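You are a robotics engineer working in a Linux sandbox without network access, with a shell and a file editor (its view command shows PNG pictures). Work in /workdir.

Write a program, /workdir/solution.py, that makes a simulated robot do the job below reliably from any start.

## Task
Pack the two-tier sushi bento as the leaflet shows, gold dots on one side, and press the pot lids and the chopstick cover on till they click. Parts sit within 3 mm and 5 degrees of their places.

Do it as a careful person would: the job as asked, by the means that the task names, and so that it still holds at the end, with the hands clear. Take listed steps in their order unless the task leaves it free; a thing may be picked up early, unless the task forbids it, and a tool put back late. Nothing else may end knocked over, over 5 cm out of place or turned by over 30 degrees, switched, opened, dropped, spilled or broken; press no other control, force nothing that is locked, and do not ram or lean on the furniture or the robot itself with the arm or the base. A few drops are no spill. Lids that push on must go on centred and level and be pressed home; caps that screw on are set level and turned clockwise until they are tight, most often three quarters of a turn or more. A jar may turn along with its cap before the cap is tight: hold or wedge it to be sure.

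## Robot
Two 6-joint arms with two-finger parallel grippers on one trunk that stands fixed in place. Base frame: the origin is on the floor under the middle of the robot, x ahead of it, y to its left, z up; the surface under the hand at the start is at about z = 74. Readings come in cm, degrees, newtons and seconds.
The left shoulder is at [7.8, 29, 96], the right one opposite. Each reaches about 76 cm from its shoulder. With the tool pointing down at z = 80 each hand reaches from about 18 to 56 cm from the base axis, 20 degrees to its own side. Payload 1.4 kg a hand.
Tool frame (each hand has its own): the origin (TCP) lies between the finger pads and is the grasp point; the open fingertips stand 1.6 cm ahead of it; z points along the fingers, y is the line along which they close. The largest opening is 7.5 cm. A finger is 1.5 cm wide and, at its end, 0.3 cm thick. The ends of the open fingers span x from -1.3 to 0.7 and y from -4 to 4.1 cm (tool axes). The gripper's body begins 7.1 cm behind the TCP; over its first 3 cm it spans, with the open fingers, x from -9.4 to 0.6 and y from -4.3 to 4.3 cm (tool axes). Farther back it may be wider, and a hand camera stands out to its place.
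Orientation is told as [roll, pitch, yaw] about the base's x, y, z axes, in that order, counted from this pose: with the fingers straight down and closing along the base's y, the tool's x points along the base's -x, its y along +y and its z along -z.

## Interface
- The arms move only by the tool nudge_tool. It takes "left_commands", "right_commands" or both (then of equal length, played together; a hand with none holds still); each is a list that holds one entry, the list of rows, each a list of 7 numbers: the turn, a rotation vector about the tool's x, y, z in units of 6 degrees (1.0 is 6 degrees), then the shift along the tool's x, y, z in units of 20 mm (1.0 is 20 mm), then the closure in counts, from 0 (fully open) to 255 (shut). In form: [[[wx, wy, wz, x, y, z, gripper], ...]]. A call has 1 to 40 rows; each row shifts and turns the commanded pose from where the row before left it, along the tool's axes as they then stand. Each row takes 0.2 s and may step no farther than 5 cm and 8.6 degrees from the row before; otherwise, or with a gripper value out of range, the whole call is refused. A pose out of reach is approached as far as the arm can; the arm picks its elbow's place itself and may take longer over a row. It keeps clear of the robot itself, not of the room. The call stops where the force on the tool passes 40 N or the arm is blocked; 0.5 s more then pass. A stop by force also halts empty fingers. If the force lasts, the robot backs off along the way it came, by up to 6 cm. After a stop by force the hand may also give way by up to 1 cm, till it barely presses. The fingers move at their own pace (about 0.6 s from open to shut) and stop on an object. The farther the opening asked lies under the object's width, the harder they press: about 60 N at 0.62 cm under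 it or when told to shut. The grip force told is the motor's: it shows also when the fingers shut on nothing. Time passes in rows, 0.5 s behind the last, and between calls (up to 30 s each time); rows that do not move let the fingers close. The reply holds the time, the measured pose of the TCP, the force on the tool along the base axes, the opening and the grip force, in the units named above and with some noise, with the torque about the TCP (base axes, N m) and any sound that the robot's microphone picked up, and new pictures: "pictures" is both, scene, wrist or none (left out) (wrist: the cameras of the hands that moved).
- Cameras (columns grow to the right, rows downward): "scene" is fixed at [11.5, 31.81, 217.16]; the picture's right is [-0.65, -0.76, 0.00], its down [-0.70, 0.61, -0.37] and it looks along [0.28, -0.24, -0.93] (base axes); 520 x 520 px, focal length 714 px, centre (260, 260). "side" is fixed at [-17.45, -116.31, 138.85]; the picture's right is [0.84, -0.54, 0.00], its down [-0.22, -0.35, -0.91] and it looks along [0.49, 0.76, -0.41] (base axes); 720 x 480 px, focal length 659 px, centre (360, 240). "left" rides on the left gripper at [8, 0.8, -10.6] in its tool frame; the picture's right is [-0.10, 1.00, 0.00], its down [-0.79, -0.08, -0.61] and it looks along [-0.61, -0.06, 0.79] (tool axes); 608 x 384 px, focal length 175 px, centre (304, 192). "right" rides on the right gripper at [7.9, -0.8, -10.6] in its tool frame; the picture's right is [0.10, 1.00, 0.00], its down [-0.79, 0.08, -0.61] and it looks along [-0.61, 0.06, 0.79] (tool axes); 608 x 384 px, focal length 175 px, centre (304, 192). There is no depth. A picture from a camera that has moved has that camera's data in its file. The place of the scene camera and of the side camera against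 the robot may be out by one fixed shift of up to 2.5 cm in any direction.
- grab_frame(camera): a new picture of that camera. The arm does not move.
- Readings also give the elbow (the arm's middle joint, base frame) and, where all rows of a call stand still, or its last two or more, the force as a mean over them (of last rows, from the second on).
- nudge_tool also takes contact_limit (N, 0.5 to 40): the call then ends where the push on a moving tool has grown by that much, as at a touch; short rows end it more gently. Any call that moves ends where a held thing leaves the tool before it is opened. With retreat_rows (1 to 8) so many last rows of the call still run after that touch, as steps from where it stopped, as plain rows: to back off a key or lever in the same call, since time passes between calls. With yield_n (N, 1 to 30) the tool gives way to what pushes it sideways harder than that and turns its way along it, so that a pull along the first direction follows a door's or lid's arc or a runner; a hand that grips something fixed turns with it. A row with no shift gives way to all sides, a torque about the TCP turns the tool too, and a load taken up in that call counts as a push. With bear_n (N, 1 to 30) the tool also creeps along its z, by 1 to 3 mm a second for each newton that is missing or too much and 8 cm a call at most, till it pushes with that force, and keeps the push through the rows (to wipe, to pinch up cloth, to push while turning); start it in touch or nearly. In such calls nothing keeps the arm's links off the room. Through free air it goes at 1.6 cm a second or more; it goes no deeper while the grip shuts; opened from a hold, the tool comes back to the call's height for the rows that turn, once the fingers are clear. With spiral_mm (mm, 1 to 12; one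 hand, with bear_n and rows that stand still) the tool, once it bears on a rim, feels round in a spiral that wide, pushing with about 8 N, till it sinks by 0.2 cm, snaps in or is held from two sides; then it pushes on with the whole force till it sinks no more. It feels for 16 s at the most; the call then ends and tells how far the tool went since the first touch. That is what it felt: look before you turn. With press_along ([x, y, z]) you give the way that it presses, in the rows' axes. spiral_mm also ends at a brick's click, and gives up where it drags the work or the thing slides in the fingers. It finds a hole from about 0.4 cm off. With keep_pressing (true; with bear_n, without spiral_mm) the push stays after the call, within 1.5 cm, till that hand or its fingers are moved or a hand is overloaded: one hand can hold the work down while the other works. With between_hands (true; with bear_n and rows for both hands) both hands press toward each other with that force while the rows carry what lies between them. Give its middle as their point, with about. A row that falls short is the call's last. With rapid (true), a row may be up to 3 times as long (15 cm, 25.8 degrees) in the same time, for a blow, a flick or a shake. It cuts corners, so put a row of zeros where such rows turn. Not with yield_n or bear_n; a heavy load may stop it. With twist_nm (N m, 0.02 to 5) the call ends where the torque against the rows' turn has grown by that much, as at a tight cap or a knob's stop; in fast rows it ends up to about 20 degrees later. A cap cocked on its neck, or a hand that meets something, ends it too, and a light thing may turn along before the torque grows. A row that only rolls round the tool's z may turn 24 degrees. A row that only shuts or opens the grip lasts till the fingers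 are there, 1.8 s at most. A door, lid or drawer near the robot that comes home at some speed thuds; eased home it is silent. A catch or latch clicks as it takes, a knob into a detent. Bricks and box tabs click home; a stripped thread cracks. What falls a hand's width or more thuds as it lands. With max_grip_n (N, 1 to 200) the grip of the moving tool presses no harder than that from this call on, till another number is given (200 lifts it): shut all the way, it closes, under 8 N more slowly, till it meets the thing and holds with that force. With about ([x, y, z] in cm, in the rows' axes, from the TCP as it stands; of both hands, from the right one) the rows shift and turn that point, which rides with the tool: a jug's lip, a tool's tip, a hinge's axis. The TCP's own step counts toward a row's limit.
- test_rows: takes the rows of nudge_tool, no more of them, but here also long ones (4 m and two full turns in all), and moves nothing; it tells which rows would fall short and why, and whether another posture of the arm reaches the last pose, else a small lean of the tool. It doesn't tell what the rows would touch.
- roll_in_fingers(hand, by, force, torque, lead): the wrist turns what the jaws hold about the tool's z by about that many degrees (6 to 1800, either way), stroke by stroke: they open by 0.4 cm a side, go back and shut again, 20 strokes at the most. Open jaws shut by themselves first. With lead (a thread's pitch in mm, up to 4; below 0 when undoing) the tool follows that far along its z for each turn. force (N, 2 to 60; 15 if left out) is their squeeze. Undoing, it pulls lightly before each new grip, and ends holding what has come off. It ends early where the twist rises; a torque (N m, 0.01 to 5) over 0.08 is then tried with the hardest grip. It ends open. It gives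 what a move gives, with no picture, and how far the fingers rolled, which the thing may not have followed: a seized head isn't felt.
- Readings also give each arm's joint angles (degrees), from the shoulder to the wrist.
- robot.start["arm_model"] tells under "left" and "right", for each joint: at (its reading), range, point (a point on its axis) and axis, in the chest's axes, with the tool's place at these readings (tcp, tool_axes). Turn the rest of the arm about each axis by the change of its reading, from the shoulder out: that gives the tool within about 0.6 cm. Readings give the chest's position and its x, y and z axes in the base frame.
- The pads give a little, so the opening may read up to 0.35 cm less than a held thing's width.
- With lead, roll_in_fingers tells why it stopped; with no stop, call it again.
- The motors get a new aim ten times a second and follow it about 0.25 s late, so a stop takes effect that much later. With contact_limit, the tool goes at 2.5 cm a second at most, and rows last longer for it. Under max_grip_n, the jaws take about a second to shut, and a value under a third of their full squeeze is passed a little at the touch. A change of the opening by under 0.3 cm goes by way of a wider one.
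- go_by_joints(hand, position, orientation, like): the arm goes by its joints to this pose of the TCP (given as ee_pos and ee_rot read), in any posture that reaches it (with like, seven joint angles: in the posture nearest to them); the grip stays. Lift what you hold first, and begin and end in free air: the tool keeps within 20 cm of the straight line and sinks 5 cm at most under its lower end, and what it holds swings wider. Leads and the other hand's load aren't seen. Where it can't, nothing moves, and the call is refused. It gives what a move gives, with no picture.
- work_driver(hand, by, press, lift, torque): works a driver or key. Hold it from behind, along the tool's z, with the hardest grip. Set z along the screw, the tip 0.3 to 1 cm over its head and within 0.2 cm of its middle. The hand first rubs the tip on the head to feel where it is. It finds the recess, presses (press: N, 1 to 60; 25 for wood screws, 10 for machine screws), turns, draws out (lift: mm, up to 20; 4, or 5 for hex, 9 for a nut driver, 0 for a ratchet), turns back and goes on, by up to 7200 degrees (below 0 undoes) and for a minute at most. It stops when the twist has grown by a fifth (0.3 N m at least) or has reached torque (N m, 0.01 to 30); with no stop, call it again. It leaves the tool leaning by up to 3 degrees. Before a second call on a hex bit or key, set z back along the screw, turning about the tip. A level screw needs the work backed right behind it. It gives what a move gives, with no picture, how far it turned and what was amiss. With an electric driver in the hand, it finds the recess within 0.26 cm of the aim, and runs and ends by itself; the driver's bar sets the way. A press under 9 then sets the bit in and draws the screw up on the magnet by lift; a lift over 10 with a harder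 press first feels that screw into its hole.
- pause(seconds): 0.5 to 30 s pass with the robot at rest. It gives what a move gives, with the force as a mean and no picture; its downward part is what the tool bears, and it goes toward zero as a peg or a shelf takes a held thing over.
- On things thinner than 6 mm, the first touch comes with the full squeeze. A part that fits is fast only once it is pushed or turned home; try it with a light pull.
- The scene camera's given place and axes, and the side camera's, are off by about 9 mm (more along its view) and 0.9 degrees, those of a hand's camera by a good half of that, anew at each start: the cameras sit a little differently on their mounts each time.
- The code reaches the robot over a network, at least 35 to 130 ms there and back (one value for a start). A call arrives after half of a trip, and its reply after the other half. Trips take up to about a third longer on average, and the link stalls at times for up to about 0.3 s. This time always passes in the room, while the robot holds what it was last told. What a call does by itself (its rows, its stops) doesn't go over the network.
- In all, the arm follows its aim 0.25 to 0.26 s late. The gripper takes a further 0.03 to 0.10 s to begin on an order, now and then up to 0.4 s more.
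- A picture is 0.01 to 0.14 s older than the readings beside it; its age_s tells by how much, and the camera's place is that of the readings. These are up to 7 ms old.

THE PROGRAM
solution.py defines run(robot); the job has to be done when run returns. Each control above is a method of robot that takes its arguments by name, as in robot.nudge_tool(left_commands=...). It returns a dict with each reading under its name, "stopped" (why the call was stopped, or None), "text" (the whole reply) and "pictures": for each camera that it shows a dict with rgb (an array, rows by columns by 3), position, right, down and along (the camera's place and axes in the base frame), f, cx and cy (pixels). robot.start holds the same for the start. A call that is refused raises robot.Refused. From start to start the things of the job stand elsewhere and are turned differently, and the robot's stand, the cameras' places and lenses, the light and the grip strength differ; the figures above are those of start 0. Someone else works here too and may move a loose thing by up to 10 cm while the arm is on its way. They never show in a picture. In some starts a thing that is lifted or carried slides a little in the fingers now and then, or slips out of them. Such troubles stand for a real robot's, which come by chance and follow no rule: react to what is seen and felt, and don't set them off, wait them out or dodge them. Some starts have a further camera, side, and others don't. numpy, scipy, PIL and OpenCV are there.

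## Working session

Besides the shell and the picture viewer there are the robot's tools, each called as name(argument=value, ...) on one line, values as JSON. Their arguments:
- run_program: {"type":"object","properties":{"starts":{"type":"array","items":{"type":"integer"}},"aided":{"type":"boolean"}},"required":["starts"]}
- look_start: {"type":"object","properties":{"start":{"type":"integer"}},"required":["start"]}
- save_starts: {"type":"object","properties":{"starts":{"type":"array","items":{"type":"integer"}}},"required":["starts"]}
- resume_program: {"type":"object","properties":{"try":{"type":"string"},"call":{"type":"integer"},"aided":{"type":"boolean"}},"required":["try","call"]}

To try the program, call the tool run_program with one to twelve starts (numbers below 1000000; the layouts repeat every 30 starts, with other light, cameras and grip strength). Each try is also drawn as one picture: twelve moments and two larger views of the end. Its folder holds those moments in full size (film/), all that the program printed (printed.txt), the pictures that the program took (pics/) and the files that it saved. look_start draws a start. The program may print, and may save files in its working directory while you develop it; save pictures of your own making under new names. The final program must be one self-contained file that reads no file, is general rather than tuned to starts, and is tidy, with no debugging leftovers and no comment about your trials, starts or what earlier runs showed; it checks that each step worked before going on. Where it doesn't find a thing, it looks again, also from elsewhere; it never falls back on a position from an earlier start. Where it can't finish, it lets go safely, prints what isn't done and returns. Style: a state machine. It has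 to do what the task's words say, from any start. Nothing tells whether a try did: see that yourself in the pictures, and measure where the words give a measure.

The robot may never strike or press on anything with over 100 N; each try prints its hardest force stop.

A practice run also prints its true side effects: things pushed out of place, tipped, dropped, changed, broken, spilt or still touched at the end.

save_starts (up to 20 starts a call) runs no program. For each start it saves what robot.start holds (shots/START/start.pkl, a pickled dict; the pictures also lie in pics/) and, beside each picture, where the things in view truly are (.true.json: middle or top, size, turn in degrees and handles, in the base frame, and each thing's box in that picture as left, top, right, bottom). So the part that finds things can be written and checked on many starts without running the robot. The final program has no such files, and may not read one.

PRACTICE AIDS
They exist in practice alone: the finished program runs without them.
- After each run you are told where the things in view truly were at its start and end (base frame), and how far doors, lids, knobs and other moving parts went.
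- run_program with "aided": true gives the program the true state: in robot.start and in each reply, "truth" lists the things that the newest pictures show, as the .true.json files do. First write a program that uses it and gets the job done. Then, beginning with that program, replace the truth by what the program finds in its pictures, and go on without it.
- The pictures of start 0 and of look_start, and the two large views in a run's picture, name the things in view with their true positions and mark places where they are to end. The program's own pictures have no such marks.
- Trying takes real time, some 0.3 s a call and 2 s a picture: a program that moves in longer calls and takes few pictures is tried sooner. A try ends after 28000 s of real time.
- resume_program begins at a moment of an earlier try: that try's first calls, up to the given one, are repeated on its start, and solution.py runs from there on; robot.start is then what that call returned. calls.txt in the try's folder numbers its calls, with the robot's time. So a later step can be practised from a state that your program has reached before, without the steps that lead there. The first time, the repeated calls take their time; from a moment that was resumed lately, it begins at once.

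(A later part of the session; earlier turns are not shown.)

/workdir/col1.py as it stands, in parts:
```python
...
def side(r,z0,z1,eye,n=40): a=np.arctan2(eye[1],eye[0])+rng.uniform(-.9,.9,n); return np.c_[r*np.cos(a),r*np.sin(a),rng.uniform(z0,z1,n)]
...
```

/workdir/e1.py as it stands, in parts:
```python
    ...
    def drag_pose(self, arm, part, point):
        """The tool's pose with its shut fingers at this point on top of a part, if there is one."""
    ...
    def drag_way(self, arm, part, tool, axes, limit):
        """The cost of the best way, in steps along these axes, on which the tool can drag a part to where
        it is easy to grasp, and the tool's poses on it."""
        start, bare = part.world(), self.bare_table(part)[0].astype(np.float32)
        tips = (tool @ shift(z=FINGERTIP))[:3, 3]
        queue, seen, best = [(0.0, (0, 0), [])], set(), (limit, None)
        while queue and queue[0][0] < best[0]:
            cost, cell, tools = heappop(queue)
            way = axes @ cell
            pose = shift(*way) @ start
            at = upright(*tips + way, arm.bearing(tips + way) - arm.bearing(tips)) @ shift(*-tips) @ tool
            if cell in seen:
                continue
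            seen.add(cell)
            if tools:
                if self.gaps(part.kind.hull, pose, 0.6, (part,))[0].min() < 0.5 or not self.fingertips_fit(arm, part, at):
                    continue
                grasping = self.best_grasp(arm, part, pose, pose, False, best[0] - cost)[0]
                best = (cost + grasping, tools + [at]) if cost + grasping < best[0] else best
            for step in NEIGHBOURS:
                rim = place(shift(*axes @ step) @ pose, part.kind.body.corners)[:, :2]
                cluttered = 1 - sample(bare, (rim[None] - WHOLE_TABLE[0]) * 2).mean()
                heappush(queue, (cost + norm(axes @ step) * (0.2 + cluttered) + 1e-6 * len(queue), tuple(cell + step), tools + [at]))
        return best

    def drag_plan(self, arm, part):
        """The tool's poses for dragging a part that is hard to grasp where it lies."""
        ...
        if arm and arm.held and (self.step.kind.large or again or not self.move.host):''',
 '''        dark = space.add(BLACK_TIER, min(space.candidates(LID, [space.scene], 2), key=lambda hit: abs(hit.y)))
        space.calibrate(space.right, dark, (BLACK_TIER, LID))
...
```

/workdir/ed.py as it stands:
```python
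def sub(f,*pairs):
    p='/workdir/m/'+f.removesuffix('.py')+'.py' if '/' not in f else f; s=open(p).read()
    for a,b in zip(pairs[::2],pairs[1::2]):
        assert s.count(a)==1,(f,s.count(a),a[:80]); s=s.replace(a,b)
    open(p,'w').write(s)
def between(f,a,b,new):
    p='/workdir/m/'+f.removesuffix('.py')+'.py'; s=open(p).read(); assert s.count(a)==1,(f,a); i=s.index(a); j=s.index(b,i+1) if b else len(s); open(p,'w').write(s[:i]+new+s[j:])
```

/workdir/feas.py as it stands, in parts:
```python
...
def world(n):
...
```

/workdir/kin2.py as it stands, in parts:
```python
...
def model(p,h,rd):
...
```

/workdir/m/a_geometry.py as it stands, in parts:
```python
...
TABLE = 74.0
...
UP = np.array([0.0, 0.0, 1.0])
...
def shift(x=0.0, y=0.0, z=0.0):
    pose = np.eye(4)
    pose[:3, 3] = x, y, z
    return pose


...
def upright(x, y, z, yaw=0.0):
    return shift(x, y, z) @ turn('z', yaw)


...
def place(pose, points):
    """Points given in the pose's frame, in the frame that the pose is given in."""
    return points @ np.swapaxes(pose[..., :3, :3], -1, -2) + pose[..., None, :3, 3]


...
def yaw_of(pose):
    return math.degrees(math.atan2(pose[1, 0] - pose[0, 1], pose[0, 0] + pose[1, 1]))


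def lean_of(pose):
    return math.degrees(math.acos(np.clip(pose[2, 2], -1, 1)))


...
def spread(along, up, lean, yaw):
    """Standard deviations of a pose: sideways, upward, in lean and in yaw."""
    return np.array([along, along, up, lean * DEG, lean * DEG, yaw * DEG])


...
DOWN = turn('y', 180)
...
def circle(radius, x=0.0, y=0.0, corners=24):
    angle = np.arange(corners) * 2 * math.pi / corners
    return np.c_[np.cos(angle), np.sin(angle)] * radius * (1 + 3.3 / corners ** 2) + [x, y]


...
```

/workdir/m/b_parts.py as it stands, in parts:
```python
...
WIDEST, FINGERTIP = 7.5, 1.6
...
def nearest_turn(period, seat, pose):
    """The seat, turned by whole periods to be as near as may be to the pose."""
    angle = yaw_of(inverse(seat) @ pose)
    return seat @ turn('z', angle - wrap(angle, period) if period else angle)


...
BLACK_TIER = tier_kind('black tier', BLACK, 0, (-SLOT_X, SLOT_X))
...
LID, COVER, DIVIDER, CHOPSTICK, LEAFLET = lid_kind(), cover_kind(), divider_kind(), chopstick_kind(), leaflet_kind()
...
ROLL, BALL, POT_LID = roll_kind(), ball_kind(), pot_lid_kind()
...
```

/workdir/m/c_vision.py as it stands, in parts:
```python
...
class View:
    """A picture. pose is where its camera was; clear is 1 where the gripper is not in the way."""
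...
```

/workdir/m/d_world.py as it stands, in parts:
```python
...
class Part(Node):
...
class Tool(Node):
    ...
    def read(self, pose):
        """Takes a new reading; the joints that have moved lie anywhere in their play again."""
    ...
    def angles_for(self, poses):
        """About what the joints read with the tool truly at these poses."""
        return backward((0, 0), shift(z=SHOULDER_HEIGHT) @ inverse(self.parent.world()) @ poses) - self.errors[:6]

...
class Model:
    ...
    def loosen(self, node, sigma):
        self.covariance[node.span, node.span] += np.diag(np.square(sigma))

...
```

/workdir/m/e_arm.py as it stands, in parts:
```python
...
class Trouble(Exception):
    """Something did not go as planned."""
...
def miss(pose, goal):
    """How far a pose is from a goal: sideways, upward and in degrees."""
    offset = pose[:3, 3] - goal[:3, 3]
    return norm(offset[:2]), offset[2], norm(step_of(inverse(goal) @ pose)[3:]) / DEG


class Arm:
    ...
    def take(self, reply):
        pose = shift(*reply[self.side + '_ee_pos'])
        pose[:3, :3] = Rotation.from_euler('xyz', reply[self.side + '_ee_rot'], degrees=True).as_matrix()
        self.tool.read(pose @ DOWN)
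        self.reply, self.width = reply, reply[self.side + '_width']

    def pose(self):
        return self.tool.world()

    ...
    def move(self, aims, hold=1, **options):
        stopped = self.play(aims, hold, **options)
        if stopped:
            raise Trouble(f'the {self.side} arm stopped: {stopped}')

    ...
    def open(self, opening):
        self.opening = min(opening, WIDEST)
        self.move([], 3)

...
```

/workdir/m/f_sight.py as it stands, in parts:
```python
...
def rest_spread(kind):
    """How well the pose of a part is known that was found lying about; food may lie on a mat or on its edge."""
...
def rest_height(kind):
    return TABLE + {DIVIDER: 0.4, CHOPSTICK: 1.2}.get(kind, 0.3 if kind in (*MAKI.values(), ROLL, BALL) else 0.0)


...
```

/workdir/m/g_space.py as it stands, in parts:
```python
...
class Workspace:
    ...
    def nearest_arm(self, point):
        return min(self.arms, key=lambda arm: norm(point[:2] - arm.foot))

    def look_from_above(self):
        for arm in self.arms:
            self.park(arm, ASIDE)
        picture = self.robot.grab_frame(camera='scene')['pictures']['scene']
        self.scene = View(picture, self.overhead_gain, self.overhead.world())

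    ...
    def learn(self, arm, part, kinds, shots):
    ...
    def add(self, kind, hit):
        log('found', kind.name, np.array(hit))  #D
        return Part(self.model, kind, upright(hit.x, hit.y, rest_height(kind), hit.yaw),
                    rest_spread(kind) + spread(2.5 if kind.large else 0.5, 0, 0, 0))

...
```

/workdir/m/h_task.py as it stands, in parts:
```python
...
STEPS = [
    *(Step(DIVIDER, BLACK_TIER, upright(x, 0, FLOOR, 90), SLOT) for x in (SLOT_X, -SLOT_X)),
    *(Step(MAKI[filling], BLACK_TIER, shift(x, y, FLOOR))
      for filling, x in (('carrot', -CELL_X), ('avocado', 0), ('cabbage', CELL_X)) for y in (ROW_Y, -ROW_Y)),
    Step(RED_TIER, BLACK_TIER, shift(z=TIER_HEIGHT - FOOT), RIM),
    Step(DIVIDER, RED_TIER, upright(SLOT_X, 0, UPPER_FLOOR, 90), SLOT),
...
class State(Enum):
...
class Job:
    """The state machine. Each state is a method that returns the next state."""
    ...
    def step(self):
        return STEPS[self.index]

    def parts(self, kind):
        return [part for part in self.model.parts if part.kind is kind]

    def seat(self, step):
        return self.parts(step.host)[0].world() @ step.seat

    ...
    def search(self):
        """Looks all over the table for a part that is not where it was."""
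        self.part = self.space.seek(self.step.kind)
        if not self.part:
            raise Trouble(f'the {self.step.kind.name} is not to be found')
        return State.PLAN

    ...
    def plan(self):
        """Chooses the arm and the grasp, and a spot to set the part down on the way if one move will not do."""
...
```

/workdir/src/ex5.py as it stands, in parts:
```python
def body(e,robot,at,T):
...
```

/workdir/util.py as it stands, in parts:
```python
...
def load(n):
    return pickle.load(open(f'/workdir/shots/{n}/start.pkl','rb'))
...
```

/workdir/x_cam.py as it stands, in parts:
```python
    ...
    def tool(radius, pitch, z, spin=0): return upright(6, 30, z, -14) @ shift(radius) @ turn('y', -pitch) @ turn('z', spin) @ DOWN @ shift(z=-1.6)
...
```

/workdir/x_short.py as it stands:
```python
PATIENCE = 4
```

```bash
cd /workdir && export OMP_NUM_THREADS=1 && python - <<'EOF'
s=open('e1.py').read()
i=s.index(""" '''        dark = space.add(BLACK_TIER, min(space.candidates""")
s=s[:i].rstrip().rstrip(',')+")\n"
s+='''
sub('a_geometry', 'from functools import lru_cache\\n', 'from functools import lru_cache\\nfrom heapq import heappop, heappush\\n')
sub('g_space', """        shots = []
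        for distance, spin""", """        shots, before = [], self.glimpse(part)
        for distance, spin""",
"""        self.learn(arm, part, kinds, shots)
""", """        aside, _, turned = miss(nearest_turn(180, self.glimpse(part), before), before)
        if aside > 0.7 or turned > 5:
            raise Trouble(f'the {part} has been moved')
        self.learn(arm, part, kinds, shots)
""",
"""    def calibrate(self""", """    def glimpse(self, part):
        \\"\\"\\"Where a large dark part shows in a new picture from above.\\"\\"\\"
        self.look_from_above()
        hit = search([self.scene], LID, TABLE, part.world()[:2, 3] - 5, part.world()[:2, 3] + 5)[0]
        return upright(hit.x, hit.y, TABLE, hit.yaw)

    def calibrate(self""",
"""        self.model.loosen(part, spread(3, 0, 0, 5))
        pictures = [picture for picture, _ in shots]
""", """        self.model.loosen(part, spread(3, 0, 0, 5))
        pictures, latest = [picture for picture, _ in shots], arm.reply
""", "        arm.take(shots[-1][1])\\n", "        arm.take(latest)\\n")
'''
open('e1.py','w').write(s)
EOF
tail -32 e1.py; PYTHONPATH=. python e1.py && python build.py x_short.py && python -c "import solution" ; cat ld.py q3.py; cat dev.py
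```

```text
        return State.PLAN

''')
sub('h_task', "space.spots.append(", "space.bad_spots.append(",
 "        if self.move.grasp is None:\n", "        if self.move.grasp is None:\n",
 '''        again = len(self.troubles[self.index]) % 3 == 0 and self.part.kind is not DIVIDER
        if arm and arm.held and (self.part.kind.large or again or not self.move.host):''',
 '''        again = len(self.troubles[self.index]) % 3 == 0 and self.step.kind is not DIVIDER
        if arm and arm.held and (self.step.kind.large or again or not self.move.host):''')

sub('a_geometry', 'from functools import lru_cache\n', 'from functools import lru_cache\nfrom heapq import heappop, heappush\n')
sub('g_space', """        shots = []
        for distance, spin""", """        shots, before = [], self.glimpse(part)
        for distance, spin""",
"""        self.learn(arm, part, kinds, shots)
""", """        aside, _, turned = miss(nearest_turn(180, self.glimpse(part), before), before)
        if aside > 0.7 or turned > 5:
            raise Trouble(f'the {part} has been moved')
        self.learn(arm, part, kinds, shots)
""",
"""    def calibrate(self""", """    def glimpse(self, part):
        \"\"\"Where a large dark part shows in a new picture from above.\"\"\"
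        self.look_from_above()
        hit = search([self.scene], LID, TABLE, part.world()[:2, 3] - 5, part.world()[:2, 3] + 5)[0]
        return upright(hit.x, hit.y, TABLE, hit.yaw)

    def calibrate(self""",
"""        self.model.loosen(part, spread(3, 0, 0, 5))
        pictures = [picture for picture, _ in shots]
""", """        self.model.loosen(part, spread(3, 0, 0, 5))
        pictures, latest = [picture for picture, _ in shots], arm.reply
""", "        arm.take(shots[-1][1])\n", "        arm.take(latest)\n")
2419 lines
"""load(run, checkpoint) -> job, with the present code"""
import sys,pickle,glob
src=''.join(open(f).read() for f in sorted(glob.glob('/workdir/m/*.py')))+open('/workdir/dev.py').read()
exec(compile(src,'all','exec'))
def log(*a):
    if VERB[0]: print(*a)
VERB=[False]
def snap(*a): pass
DEV['robot']=None
def ld(run,call,state='*'):
    f=sorted(glob.glob(f'/workdir/runs/{run}/k{call:04d}_{state}.pkl'))[0]
    job,name,c=Loader(open(f,'rb')).load(); return job
from feas import *
import sys
def fam(lean0,yaw0):
    G=[]
    for x in (0,-3,3,-5,5,-7,7):
      for pitch in (10,20,26,31,36,41,46):
        for lean in {0,-lean0/2,lean0/2,-lean0,lean0}:
          for yaw in {0,-yaw0,yaw0}:
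            T=upright(x,0,0.15,yaw)@turn('x',lean)@turn('y',-pitch)@DOWN@shift(z=-FINGERTIP)
            T=shift(z=4.9/2*abs(T[2,1])+0.6*math.sin(pitch*DEG))@T
            G.append((x,pitch,lean,yaw,T))
    return G
for yaw in (0,15,20,25,30):
    print(yaw,['%.2f'%COVER.body.gap(hand_body(7.5),upright(0,0,0.15+.6*math.sin(p*DEG),yaw)@turn('y',-p)@DOWN@shift(z=-FINGERTIP),2) for p in (10,20,31,41)])
for n in map(int,sys.argv[1:]):
    sp=world(n); P=sp.model.parts; get=lambda k:[p for p in P if p.kind is k]
    res=pickle.load(open(f'/tmp/lay{n}.pkl','rb')); h=res['chopstick cover'][0]
    if h[0]<.5 or not res['leaflet']: continue
    c=Part(sp.model,COVER,upright(h[1],h[2],74,h[3]),rest_spread(COVER))
    for L in res['leaflet']: Part(sp.model,LEAFLET,L,rest_spread(LEAFLET))
    B=get(BLACK_TIER)[0].world()
    def pick():
      out=''
      for leans,yaws in ((12,0),(12,15),(12,25),(0,25),(0,35),(0,45)):
        G=fam(leans,yaws); best=(-99,None)
        T=np.array([g[-1] for g in G]); T=np.concatenate([c.world()@T,c.world()@turn('z',180)@T])
        for a in sp.arms:
            q=a.tool.angles_for(T); q2=a.tool.angles_for(shift(z=3)@T); ok=np.isfinite(strain(q)+strain(q2))
            for k in np.argsort(-q[:,2]):
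                if ok[k] and q[k,2]>best[0]:
                    gaps,above=sp.gaps(hand_body(6.8),T[k],.6,(c,))
                    if gaps.min()>.3 and above>-.3: best=(q[k,2],a.side[0]+str(G[k%len(G)][:4]).replace(' ','').replace('.0','')); break
        out+=' %.0f%s'%best if best[1] else ' -'
      return out
    print(n,'d%.0f'%min(math.dist(h[1:3],f) for f in FEET.values()),'early',pick(),flush=True)


# ---- development only
import pickle, time, os
np.set_printoptions(suppress=True, linewidth=220, precision=2)
DEV = dict(n=0, calls=0, file=None, replies=[], t0=time.time(), snap=True, truth={})
def log(*a):
    if DEV['file'] is None: DEV['file'] = open('log.txt', 'w')
    print('%4d' % DEV['calls'], *a, file=DEV['file'], flush=True)
TNAME = {'black tier': 'black bento tier', 'red tier': 'red bento tier', 'divider': 'bento divider', 'lid': 'bento lid', 'chilli pot': 'chilli sauce pot', 'peanut pot': 'peanut sauce pot'}
def true_pose(p):
    c = [t for t in DEV['truth'] if t['name'] == TNAME.get(p.kind.name, p.kind.name)]
    if not c: return None
    m = place(p.world(), np.array([[0, 0, p.kind.height / 2]]))[0]
    t = min(c, key=lambda t: norm(np.array(t['centre']) - m))
    return t, m
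def compare(space, wanted):
    if not DEV['truth']: return
    e = []
    for p in wanted:
        r = true_pose(p)
        if r: e.append((p, r[1] - r[0]['centre'], wrap(yaw_of(p.world()) - r[0]['yaw'], p.kind.period or 1e-6), lean_of(p.world()), r[0]['tilt']))
    for p, d, y, l, t in e: log('    TRUTH', p, d, 'yaw %.1f lean %.1f/%d' % (y, l, t), *(['rel', d - e[1][1]] if len(e) > 1 and p is e[0][0] else []))
def snap(space, view, camera, wanted, results):
    DEV['n'] += 1
    log('  snap', DEV['n'], [str(p) for p in wanted], results)
    compare(space, wanted)
    if not DEV['snap']: return
    s = 2; model = space.model; view.pose = camera.world()
    im = cv2.resize((255 * (np.clip(view.rgb, 0, 255) / 255) ** .8).astype(np.uint8), None, fx=s, fy=s, interpolation=cv2.INTER_CUBIC)
    for p in model.parts:
        rel = inverse(view.pose) @ p.world()
        if view.focal < 400 and norm(rel[:3, 3]) > 45: continue
        for o in p.kind.outlines or [Outline(p.kind.blocks[0], ())]:
            P, A = outline_points(view, o, rel)
            if len(P) < 3: continue
            P = P[model.visible(p, view.pose[:3, 3], place(p.world(), P))]; X = place(rel, P)
            for u in np.clip((view.pixels(X[X[:, 2] > 2]) + .5) * s - .5, -9999, 9999): cv2.circle(im, (int(u[0] * 16), int(u[1] * 16)), 8, (0, 255, 255), -1, cv2.LINE_AA, 4)
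    cv2.putText(im, '%d c%d %s %s' % (DEV['n'], DEV['calls'], [str(p) for p in wanted], results), (4, 24), 0, .8, (255, 255, 0), 2)
    cv2.imwrite('s%03d.jpg' % DEV['n'], im[..., ::-1], [cv2.IMWRITE_JPEG_QUALITY, 82])
class Recorder:
    def __init__(s, robot): s.robot = robot; s.Refused = robot.Refused; s.start = robot.start; s.keep('start', {}, robot.start)
    def keep(s, name, args, o):
        o['call'] = DEV['calls']
        for p in (o.get('pictures') or {}).values(): p['call'] = DEV['calls']
        DEV['replies'].append((name, args, dict(o, pictures={c: dict(p, rgb=None) for c, p in (o.get('pictures') or {}).items()})))
        if o.get('truth'): DEV['truth'] = o['truth']['things'] if isinstance(o['truth'], dict) else o['truth']
        extra = [l for l in o['text'].split('\n') if l.split(':')[0] not in o and 'joints allow' not in l and 'pics/' not in l and 'picture' not in l[:30]] if name != 'start' else []
        odd = {k: v for k, v in o.items() if k not in s.start and k not in ('truth', 'taken', 'call', 'stops so far') and 'mean force' not in k and 'joints allow' not in k}
        if extra or o['stopped'] or odd: log('REPLY', o['stopped'], extra, odd)
    def __getattr__(s, name):
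        def call(**args):
            DEV['calls'] += 1; o = getattr(s.robot, name)(**args); s.keep(name, args, o); return o
        return call
import sys, types, traceback, io
ALL_KINDS = {k.name: k for k in [BLACK_TIER, RED_TIER, LID, COVER, DIVIDER, CHOPSTICK, LEAFLET, ROLL, BALL, CHILLI_POT, PEANUT_POT, POT_LID, *MAKI.values()]}
class Keeper(pickle.Pickler):
    def persistent_id(s, o):
        if isinstance(o, Kind): return 'K' + o.name
        if isinstance(o, Recorder): return 'R'
        if isinstance(o, type) and globals().get(o.__name__) is o and o.__module__ == Part.__module__: return 'C' + o.__name__
class Loader(pickle.Unpickler):
    def persistent_load(s, i): return ALL_KINDS[i[1:]] if i[0] == 'K' else DEV['robot'] if i == 'R' else globals()[i[1:]]
View.__getstate__ = lambda s: dict(s.__dict__, maps={})
Workspace.__getstate__ = lambda s: dict(s.__dict__, recent=[], scene=None)
Arm.__getstate__ = lambda s: dict(s.__dict__, reply=dict(s.reply, pictures=None))
def checkpoint(job, state):
    log('STATE', state.name, len(job.placed), job.part, 'real %.0f' % (time.time() - DEV['t0']))
    if state.name != 'SURVEY':
        with open('k%04d_%s.pkl' % (DEV['calls'], state.name), 'wb') as f: Keeper(f).dump((job, state.name, DEV['calls']))
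    return hook(job, state) if 'hook' in globals() else state
DEV['events'] = []; DEV['parts'] = []
def coded(o):
    if isinstance(o, Part): return ('P', [n for n in o.model.nodes if isinstance(n, Part)].index(o))
    if isinstance(o, Arm): return ('A', o.side)
    if isinstance(o, Kind): return ('K', o.name)
    if isinstance(o, (Hit, Grasp)): return (type(o).__name__, tuple(o))
    if isinstance(o, dict): return ('pic' if 'rgb' in o else 'reply', o['call'])
    if isinstance(o, (list, tuple)): return ('L', [coded(x) for x in o])
    return ('V', o)
def recorded(name):
    f = getattr(Workspace, name)
    def g(s, *a):
        if name != 'drop' or sys._getframe(1).f_code.co_name != 'let_go': DEV['events'].append((DEV['calls'], name, [coded(x) for x in a]))
        return f(s, *a)
    setattr(Workspace, name, g)
for name in ('observe', 'learn', 'add', 'register', 'lose', 'take_hold', 'let_go', 'drop'): recorded(name)
_run = run
def run(robot):
    DEV['robot'] = rec = Recorder(robot)
    try:
        if 'RESUME' in globals():
            job, name, DEV['calls'] = Loader(open(RESUME, 'rb')).load()
            job.space.scene = View(dict(rgb=np.zeros((520, 520, 3)), f=700, cx=260, cy=260), 1, np.eye(4))
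            job.run(State[name])
        else: _run(rec)
    except Exception:
        log(traceback.format_exc()); print('CRASH', traceback.format_exc()[-200:])
    finally:
        log('real time', time.time() - DEV['t0'], 'cpu', time.process_time())
        if DEV['snap'] is True: pickle.dump(DEV['replies'], open('replies.pkl', 'wb')); pickle.dump(DEV['events'], open('events.pkl', 'wb'))
```

```bash
cd /workdir && cat feas.py; ls /tmp/lay*.pkl | wc -l; ls runs | tail -30; ls runs/023_start0/*PLAN* | tail -3;  ls runs/023_start21/*PLAN* | tail -2; ls runs/023_start15/*PLAN* | tail -2
```

```text
from lib import *
import lib
lib.log=lambda *a:None
class R: pass
def world(n):
    r=R(); r.start=load(n); sp=Workspace(r); 
    seen=set(); T={}
    for m in (n,n+30):
        try: tt=truth(m)
        except Exception: continue
        if m==n or len(tt or [])>len(best): best=tt
    for t in best:
        k=TK.get(t['name'])
        if k is None: continue
        Part(sp.model,k,upright(*t['centre'][:2],t['foot_top_z'][0] if t['tilt']<3 else 74.3,t['yaw']),rest_spread(k))
    return sp
if __name__=='__main__':
  import sys
  for n in map(int,sys.argv[1:]):
    sp=world(n); P=sp.model.parts; get=lambda k:[p for p in P if p.kind is k]
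    B=get(BLACK_TIER)[0].world(); Rr=B@shift(z=3.6); t0=time.time()
    steps=[(DIVIDER,B@upright(-3.25,0,.3,90)),(DIVIDER,B@upright(3.25,0,.3,90))]+[(MAKI[f],B@shift(x,y,.3)) for f,x in zip(MAKI,(-6.5,0,6.5)) for y in(2.8,-2.8)]+[(RED_TIER,Rr),(DIVIDER,Rr@upright(3.25,0,.9,90)),(CHILLI_POT,Rr@shift(6.5,2.8,.9)),(PEANUT_POT,Rr@shift(6.5,-2.8,.9)),(ROLL,Rr@shift(-6.3,0,.9)),(BALL,Rr@shift(-.6,0,.9)),(LID,Rr@shift(z=4.2))]
    done=[]; s=''
    for k,seat in steps:
        c=[p for p in get(k) if p not in done]
        if not c: s+=' %s:?'%k.name[:3]; continue
        p=min(c,key=lambda p:norm(p.pose[:2,3]-seat[:2,3])); done.append(p)
        r=[sp.best_grasp(a,p,None,seat,True)[0] for a in sp.arms]
        if min(r)<20: s+=' %s:%s%.0f'%(k.name[:3],'RL'[int(np.argmin(r))],min(r))
        else:
            r=[sp.best_grasp(a,p,None,p.world(),False)[0] for a in sp.arms]
            s+=' %s:%s'%(k.name[:3],'XXX' if min(r)>30 else '~'+'rl'[int(np.argmin(r))]+'%.0f'%min(r))
            if min(r)>30:
                try:
                    a=sp.nearest_arm(p.world()[:3,3]); t=sp.drag_pose(a,p); s+='(drag %.1f)'%step_of(inverse(upright(*p.world()[:3,3],a.bearing(p.world()[:3,3])))@t@shift(z=FINGERTIP))[0]
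                except Trouble as e: s+='(NODRAG)'
        p.pose=seat
    print(n,'%.0f'%yaw_of(B),s,'%.0fs'%(time.time()-t0),flush=True)
30
019_start3
020_start12
020_start17
020_start27
020_start3
021_start17
021_start22
021_start3
021_start5
021_start8
022_start0
022_start10
022_start14
022_start19
022_start21
022_start23
022_start6
023_start0
023_start1
023_start13
023_start15
023_start18
023_start19
023_start21
023_start23
023_start6
023_start9
024_start20
024_start6
025_start20
runs/023_start0/k1681_PLAN.pkl
runs/023_start0/k1688_PLAN.pkl
runs/023_start0/k1695_PLAN.pkl
runs/023_start21/k1768_PLAN.pkl
runs/023_start21/k1775_PLAN.pkl
runs/023_start15/k1535_PLAN.pkl
runs/023_start15/k1542_PLAN.pkl
```

```bash
cd /workdir && cat q2.py lib.py; for n in $(seq 0 29); do ls -d runs/*_start$n 2>/dev/null | tail -1; done | tr '\n' ' '
```

```text
from lib import *
import sys
out={}
for n in map(int,sys.argv[1:]):
    class R: pass
    r=R(); r.start=load(n); sp=Workspace(r)
    pic=r.start['pictures']['scene']; sp.scene=View(pic,sp.overhead_gain,sp.overhead.world())
    for t in truth(n):
        k=TK.get(t['name'])
        if k and k.large: Part(sp.model,k,upright(*t['centre'][:2],t['foot_top_z'][0],t['yaw']),spread(.05,.02,.1,.3))
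    for p in list(sp.model.parts): sp.register(p)
    sp.find(LEAFLET,1,[sp.scene])
    res={}
    for k,c in ((COVER,1),(POT_LID,2),(CHOPSTICK,2)):
        hs=sp.candidates(k,[sp.scene],c); res[k.name]=[tuple(map(float,h)) for h in hs]
        for h in hs: sp.add(k,h)
    res['leaflet']=[p.world() for p in sp.model.parts if p.kind is LEAFLET]
    pickle.dump(res,open(f'/tmp/lay{n}.pkl','wb'))
    print(n,' | '.join(' '.join('%.2f (%.0f,%.0f,%.0f d%.0f)'%(*h,min(math.dist(h[1:3],f) for f in FEET.values())) for h in res[k]) for k in ('chopstick cover','pot lid','chopstick')),flush=True)
import glob,time,pickle,json
from util import load,truth,save,pics,grid,gam,rlog,S7
import numpy as np
np.set_printoptions(suppress=True,linewidth=220,precision=2)
def log(*a): pass
snap=log
exec(compile(''.join(open(f).read() for f in sorted(glob.glob('/workdir/m/*.py'))),'all','exec'))
TK={'black bento tier':BLACK_TIER,'red bento tier':RED_TIER,'bento divider':DIVIDER,'carrot maki':MAKI['carrot'],'avocado maki':MAKI['avocado'],'cabbage maki':MAKI['cabbage'],'rice paper roll':ROLL,'rice ball':BALL,'peanut sauce pot':PEANUT_POT,'chilli sauce pot':CHILLI_POT,'bento lid':LID}
def campose(p):
    T=shift(*p['position']); T[:3,:3]=Rotation.from_matrix(np.array([p['right'],p['down'],p['along']]).T).as_matrix(); return T
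PAL=dict(table=(110,80,50),black=(0,0,0),glare=(70,70,120),red=(220,0,0),pink=(255,130,130),green=(0,140,0),nori=(0,70,70),rice=(255,255,150),sheen=(150,120,110),cream=(200,255,220),white=(255,255,255),gold=(255,200,0),bamboo=(0,200,255),carrot=(255,120,0),avocado=(140,255,0),cabbage=(255,0,255))
def classimg(v): return sum(v.shows((n,))[...,None]*np.float32(PAL[n]) for n in COLOURS)
def toolpose(o,h):
    T=shift(*o[h+'_ee_pos']); T[:3,:3]=Rotation.from_euler('xyz',o[h+'_ee_rot'],degrees=True).as_matrix()@DOWN[:3,:3]; return T
FEET={'left':(6,30),'right':(6,-30)}
def overlay(model,view,camera,parts=None,s=2,blocks=False):
    im=cv2.resize(gam(np.clip(view.rgb,0,255),.8),None,fx=s,fy=s,interpolation=cv2.INTER_CUBIC); view.pose=camera.world()
    cs,_=cv2.findContours((view.clear<.5).astype(np.uint8),cv2.RETR_LIST,cv2.CHAIN_APPROX_SIMPLE); cv2.polylines(im,[c*s for c in cs],True,(0,0,255),1)
    for p in parts or model.parts:
        rel=inverse(view.pose)@p.world()
        if blocks:
            for b in p.kind.blocks:
                for e in b.edges:
                    X=place(rel,e)
                    if X[:,2].min()>1: cv2.polylines(im,[(np.clip((view.pixels(X)+.5)*s-.5,-9999,9999)*16).astype(np.int32)],False,(0,255,255),1,cv2.LINE_AA,4)
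            continue
        for o in p.kind.outlines:
            P,A=outline_points(view,o,rel)
            if len(P)<3: continue
            P=P[model.visible(p,view.pose[:3,3],place(p.world(),P))]; X=place(rel,P)
            for u in (view.pixels(X[X[:,2]>2])+.5)*s-.5: cv2.circle(im,(int(u[0]*16),int(u[1]*16)),10,(0,255,255),-1,cv2.LINE_AA,4)
    return im
runs/023_start0 runs/023_start1 runs/021_start3 runs/021_start5 runs/024_start6 runs/010_start7 runs/021_start8 runs/023_start9 runs/022_start10 runs/020_start12 runs/023_start13 runs/022_start14 runs/023_start15 runs/021_start17 runs/023_start18 runs/023_start19 runs/025_start20 runs/023_start21 runs/021_start22 runs/023_start23 runs/007_start24 runs/007_start26 runs/020_start27 runs/007_start28 
```

```bash
cd /workdir && export OMP_NUM_THREADS=1 && cat > f3.py <<'EOF'
from feas import *
import sys
def job_for(n):
    sp=world(n); res=pickle.load(open(f'/tmp/lay{n}.pkl','rb'))
    pic=sp.robot.start['pictures']['scene']; sp.scene=View(pic,sp.overhead_gain,sp.overhead.world())
    sp.look_from_above=lambda:None
    for k in (COVER,POT_LID,CHOPSTICK):
        for h in res[k.name]:
            if h[0]>.25: Part(sp.model,k,upright(h[1],h[2],rest_height(k),h[3]),rest_spread(k))
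    for L in res['leaflet']: Part(sp.model,LEAFLET,L,rest_spread(LEAFLET))
    j=Job.__new__(Job); j.robot=sp.robot; j.space=sp; j.model=sp.model; j.placed=[None]*len(STEPS); j.troubles=[[] for _ in STEPS]; j.redone=[0]*len(STEPS); j.uncovered=[]
    return j
if __name__=='__main__':
  for n in map(int,sys.argv[1:]):
    j=job_for(n); sp=j.space; s=''; t0=time.time()
    for j.index,step in enumerate(STEPS):
        loose=[p for p in j.parts(step.kind) if p not in j.placed]
        if not loose or not j.parts(step.host): s+=' %s:?'%step.kind.name[:3]; continue
        j.part=p=min(loose,key=lambda p:miss(p.world(),j.seat(step))[0]); tag=''
        for k in range(4):
            t1=time.time(); st=j.plan()
            if st is State.DRAW_NEARER:
                a=sp.nearest_arm(p.world()[:3,3])
                try: tools=sp.drag_plan(a,p)
                except Trouble: tag+='NODRAG'; break
                d=((tools[-1]@shift(z=FINGERTIP))-(tools[0]@shift(z=FINGERTIP)))[:3,3]
                q=a.tool.angles_for(tools[0])
                tag+='drag%s(%d: %.1f,%.1f e%.0f p%.0f %.0fs)'%(a.side[0],len(tools),d[0],d[1],q[2],lean_of(tools[0]@DOWN),time.time()-t1); p.pose=shift(*d)@p.pose
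            elif j.move.host is None:
                tag+='~%s%.0f>'%(j.move.arm.side[0],j.move.cost); p.pose=j.move.seat
            else:
                tag+='%s%.0f'%(j.move.arm.side[0].upper(),j.move.cost); break
        if len(tag)>2 or tag[1:] not in '01234': s+=' %s:%s'%(step.kind.name.replace('chopstick c','c').replace('pot l','pl')[:3],tag)
        p.pose=j.seat(step); j.placed[j.index]=p
    print(n,s,'%.0fs'%(time.time()-t0),flush=True)
EOF
(timeout 560 python f3.py $(seq 0 2 29) > f1.txt 2>&1 &) ; timeout 560 python f3.py $(seq 1 2 29) > f2.txt 2>&1; sleep 5; cat f1.txt f2.txt
```

```text
Traceback (most recent call last):
  File "/workdir/f3.py", line 24, in <module>
    try: tools=sp.drag_plan(a,p)
               ~~~~~~~~~~~~^^^^^
  File "all", line 1834, in drag_plan
  File "all", line 1809, in drag_way
ValueError: The truth value of an array with more than one element is ambiguous. Use a.any() or a.all()
```

```bash
cd /workdir && export OMP_NUM_THREADS=1 && pkill -f f3.py; python - <<'EOF'
from ed import *
sub('g_space', "[(0.0, (0, 0), [])]", "[(0.0, (0, 0), 0, [])]", "cost, cell, tools = heappop(queue)", "cost, cell, _, tools = heappop(queue)",
 "(0.2 + cluttered) + 1e-6 * len(queue), tuple(cell + step), tools + [at]))", "(0.2 + cluttered), tuple(cell + step), len(seen), tools + [at]))")
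EOF
(timeout 560 python f3.py $(seq 0 2 29) > f1.txt 2>&1 &) ; timeout 560 python f3.py $(seq 1 2 29) > f2.txt 2>&1; sleep 5; cat f1.txt f2.txt
```

```text
0  div:L12 avo:~l12>L7 cab:R11 cab:L11 div:R10 chi:~r4>R1 ric:dragl(2: -0.9,1.5 e64 p52 2s)L8 ric:dragl(2: 0.6,1.1 e80 p20 0s)dragl(2: 0.5,1.1 e80 p20 0s)dragl(2: 0.5,1.1 e80 p20 0s)dragl(2: 0.5,1.2 e80 p20 0s) cov:dragr(12: -6.1,-19.5 e48 p28 12s)R2 18s
2  avo:~l7>R1 avo:~l3>R1 cab:~r7>R1 cab:~l3>R1 chi:~r5>R1 cov:NODRAG 12s
4  avo:~l3>R0 cab:~l3>R1 cab:~l4>R2 ric:dragl(2: 0.5,1.1 e64 p52 5s)dragl(2: 0.5,1.2 e64 p52 5s)dragl(2: 0.5,1.2 e64 p52 6s)dragl(2: 0.4,1.2 e64 p52 8s) ric:~l4>R0 cho:L15 cov:R12 33s
6  avo:~l3>R0 cab:~l5>R1 cab:~l3>R1 ric:~l4>R0 cov:R9 13s
8  div:L5 ric:L5 ric:~l9>L2 cov:L15 7s
10  car:~l4>R1 car:~l4>R1 avo:~l3>R1 5s
12  avo:~l4>R0 pli:~r4>R0 ric:~l6>R1 11s
14  div:NODRAG car:~r4>R1 car:~l7>R1 avo:~l3>R1 pli:~r5>R0 6s
16  div:R10 div:R6 car:~l3>R1 avo:~l4>R1 cab:~l12>R4 chi:~r4>R0 pli:~r5>R0 ric:dragl(2: 0.5,1.1 e69 p48 1s)dragl(2: 0.5,1.1 e69 p48 1s)dragl(2: 0.5,1.2 e69 p48 1s)dragl(2: 0.5,1.2 e69 p48 1s) cho:NODRAG cov:dragr(13: -8.7,-21.6 e48 p40 19s)R2 32s
18  div:R10 div:R6 car:~l6>R2 car:~l3>R1 avo:~l7>R0 cab:~l4>R1 cab:~l3>R0 pli:dragr(7: -6.7,3.4 e54 p68 2s)~r5>R1 pli:~r4>R0 ric:dragl(8: -8.5,2.0 e37 p76 16s)dragl(2: -1.2,0.3 e65 p60 10s)dragl(2: -0.3,-1.2 e66 p56 7s)dragl(2: -0.3,-1.2 e66 p56 7s) ric:~l4>R1 cov:dragr(13: -10.0,-18.0 e59 p56 11s)R2 66s
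20  car:~l3>R1 avo:~l3>R1 cab:~l5>R1 cab:~l4>R1 pli:~r5>R0 6s
22  cov:R8 2s
1  div:R9 div:R5 car:dragl(8: -8.8,1.2 e23 p68 1s)~l5>R1 car:~l3>R1 avo:~l4>R1 cab:~l6>R1 cab:~l4>R1 pli:~r5>R1 pli:~r4>R1 cov:dragr(14: -9.8,-21.1 e62 p60 8s)R2 17s
3  car:~r4>R0 car:~l3>R1 cab:~l3>R1 pli:~r5>R0 ric:R5 cov:dragr(14: -7.2,-23.7 e41 p28 15s)R1 21s
5  avo:~l3>R1 cab:~l4>R1 cab:~l3>R1 chi:~r4>R1 pea:~r5>R0 5s
7  div:R5 avo:~l3>R0 avo:~l3>R0 cab:~l4>R1 ric:dragl(3: -2.7,-0.9 e59 p64 12s)dragl(2: -1.2,0.2 e66 p60 9s)dragl(2: -1.2,0.2 e67 p56 8s)dragl(2: -1.2,0.2 e67 p52 6s) ric:~l3>R0 cov:dragr(2: -2.0,0.3 e56 p52 9s)R9 53s
9  car:~l3>R1 cab:~r5>R1 pea:~r5>R1 pli:~r4>R0 pli:dragr(8: -5.9,6.5 e38 p68 2s)~r4>R0 ric:dragr(8: -7.6,-4.5 e33 p76 14s)dragr(2: -0.5,1.2 e63 p60 5s)dragr(2: -1.2,-0.5 e63 p60 4s)dragr(2: -1.2,-0.5 e64 p56 4s) cov:R9 33s
11  avo:R6 cab:~l3>R0 ric:dragl(2: 0.2,1.2 e66 p36 1s)dragl(2: 0.2,1.2 e66 p36 1s)dragl(2: 0.1,1.2 e66 p36 1s)dragl(2: 0.1,1.2 e66 p36 1s) cov:NODRAG 14s
13  car:~l3>R1 avo:~r4>R1 cab:dragl(10: -10.6,3.7 e31 p76 3s)~l4>R1 chi:dragr(6: -5.3,3.3 e30 p72 1s)~r5>R1 pli:dragr(3: -2.7,0.8 e55 p68 2s)~r5>R0 cov:R10 13s
15  car:~l7>R1 car:~l3>R1 avo:~l3>R1 cab:dragl(10: -10.4,4.4 e39 p76 3s)~l4>R1 pea:~r4>R0 pli:dragr(8: -7.7,4.4 e37 p68 2s)~r5>R1 cho:NODRAG cho:R5 cov:R9 13s
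17  car:dragl(8: -7.2,5.6 e41 p60 2s)~l4>R1 avo:~l4>R1 avo:~l5>R1 cab:~l3>R1 red:NODRAG ric:~r7>R2 cov:NODRAG 15s
19  avo:~l4>R2 cab:~l4>R1 cab:~l3>R1 cho:NODRAG 6s
21  car:~l7>R0 avo:~l3>R0 cab:~l4>R1 cab:~l3>R1 chi:dragr(8: -1.7,8.7 e35 p72 2s)~r5>R0 pli:~r4>R0 cov:R20 10s
23  div:~l29>R0 car:~l3>L0 cab:~l3>R1 cab:~l3>R1 div:R5 cho:NODRAG cov:R5 6s
25  avo:~l4>R0 avo:~l3>R0 cab:~l3>R0 cab:~l3>R0 cho:NODRAG cho:NODRAG cov:dragr(3: -2.4,-3.8 e70 p36 8s)R4 14s
27  div:NODRAG cho:? 3s
29  avo:~l4>R0 avo:~l3>R0 cab:~l7>R4 pli:~r6>R1 ric:R8 cho:NODRAG cho:NODRAG cov:R15 6s
```

```bash
cd /workdir && export OMP_NUM_THREADS=1 && cat f1.txt f2.txt | tail -n 5 | grep -E "^(24|26|28) "; grep -E "^(24|26|28) " f1.txt; cat > f4.py <<'EOF'
from f3 import *
def advance(j,upto):
    for j.index,step in enumerate(STEPS):
        loose=[p for p in j.parts(step.kind) if p not in j.placed]
        if not loose or not j.parts(step.host): continue
        j.part=p=min(loose,key=lambda p:miss(p.world(),j.seat(step))[0])
        if j.index==upto: return p
        p.pose=j.seat(step); j.placed[j.index]=p
def topview(sp,extra=(),name='v/a.png',s=7):
    im=np.full((int(130*s),int(75*s),3),235,np.uint8)
    px=lambda P:np.c_[(np.atleast_2d(P)[:,0]-10)*s,(50-np.atleast_2d(P)[:,1])*s].astype(np.int32)
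    for p in sp.model.parts:
        h=cv2.convexHull(px(place(p.world(),p.kind.body.corners))); cv2.polylines(im,[h],True,(0,0,0),1); cv2.putText(im,p.kind.name[:3],tuple(map(int,px(p.world()[:2,3])[0])),0,.35,(0,0,200))
    for f in FEET.values():
        cv2.circle(im,tuple(map(int,px(np.array(f))[0])),3,(0,0,0),-1)
    for P,c in extra:
        cv2.polylines(im,[px(P)],False,c,1)
    return im
if __name__=='__main__':
  ims=[]
  for n in map(int,sys.argv[1:]):
    j=job_for(n); sp=j.space; p=advance(j,len(STEPS)-1); pose=p.world()
    print(n,'cover',pose[:3,3],yaw_of(pose),'tier',j.parts(BLACK_TIER)[0].world()[:2,3])
    for a in sp.arms:
        for point in place(pose,np.array(COVER.spots)):
            t=sp.drag_pose(a,p,point+.3*UP)
            print('  ',a.side,point,None if t is None else (a.tool.angles_for(t)), None if t is None else sp.drag_way(a,p,t,pose[:3,:2]*2,25)[0])
    ims.append(topview(sp))
  cv2.imwrite('v/a.png',np.hstack(ims))
EOF
python f4.py 2 11 17
```

```text
24  car:~r5>R1 cab:~l3>R1 red:R7 chi:~r4>R0 pli:~r4>R0 ric:dragl(2: -1.2,0.4 e66 p64 9s)dragl(2: -1.2,0.4 e67 p60 7s)~r8>R1 ric:~r5>R1 cho:R5 cov:R8 25s
26  car:~r8>R1 cab:~l3>R1 red:R6 pli:~r5>R0 cov:dragr(5: -3.6,-8.2 e64 p36 7s)R8 10s
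2 cover [ 66.5  -24.25  74.  ] 90.0 tier [ 52.9 -24.9]
   right [ 66.5  -32.05  75.8 ] None None
   right [ 66.5  -16.45  75.8 ] None None
   right [ 67.8  -32.05  75.8 ] [ -0.5   75.25  19.74  63.27 -18.09 -82.9 ] 25
   right [ 67.8  -16.45  75.8 ] [10.18 76.68 18.23 60.25 20.85 82.55] 25
   right [ 65.2  -32.05  75.8 ] None None
   right [ 65.2  -16.45  75.8 ] None None
   left [ 66.5  -32.05  75.8 ] None None
   left [ 66.5  -16.45  75.8 ] None None
   left [ 67.8  -32.05  75.8 ] None None
   left [ 67.8  -16.45  75.8 ] None None
   left [ 65.2  -32.05  75.8 ] None None
   left [ 65.2  -16.45  75.8 ] None None
11 cover [ 54.35 -10.75  74.  ] 42.0 tier [ 44.2 -12.5]
   right [ 48.55 -15.97  75.8 ] None None
   right [60.15 -5.53 75.8 ] [24.45 56.85 60.65 28.15 11.52 61.3 ] 25
   right [ 49.42 -16.93  75.8 ] None None
   right [61.02 -6.5  75.8 ] [22.82 55.68 65.36 20.76 12.89 60.83] 25
   right [ 47.68 -15.    75.8 ] None None
   right [59.28 -4.56 75.8 ] [26.1  58.61 55.16 35.72 10.15 61.65] 25
   left [ 48.55 -15.97  75.8 ] None None
   left [60.15 -5.53 75.8 ] [-28.59  63.78  58.07   4.73 -20.26 -14.41] 25
   left [ 49.42 -16.93  75.8 ] None None
   left [61.02 -6.5  75.8 ] [-28.98  66.65  52.06   7.86 -20.17 -14.34] 25
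   left [ 47.68 -15.    75.8 ] None None
   left [59.28 -4.56 75.8 ] [-28.18  61.18  63.56   1.88 -20.35 -14.49] 25
17 cover [ 62.9  -31.45  74.  ] 102.0 tier [ 47.3 -31.7]
   right [ 64.52 -39.08  75.8 ] [-8.68 56.42 61.51 27.72 11.52 61.29] 25
   right [ 61.28 -23.82  75.8 ] [ 6.66 60.66 46.67 57.03 12.62 82.98] 25
   right [ 65.79 -38.81  75.8 ] [-9.12 55.39 68.68 13.85 14.24 60.24] 25
   right [ 62.55 -23.55  75.8 ] [  1.55  59.81  51.3   48.95   1.7  -85.34] 25
   right [ 63.25 -39.35  75.8 ] [-8.68 56.21 59.89 33.38 10.14 61.63] 25
   right [ 60.01 -24.09  75.8 ] [  8.66  61.61  44.45  55.74 -15.92 -39.85] 25
   left [ 64.52 -39.08  75.8 ] None None
   left [ 61.28 -23.82  75.8 ] None None
   left [ 65.79 -38.81  75.8 ] None None
   left [ 62.55 -23.55  75.8 ] None None
   left [ 63.25 -39.35  75.8 ] None None
   left [ 60.01 -24.09  75.8 ] None None
```

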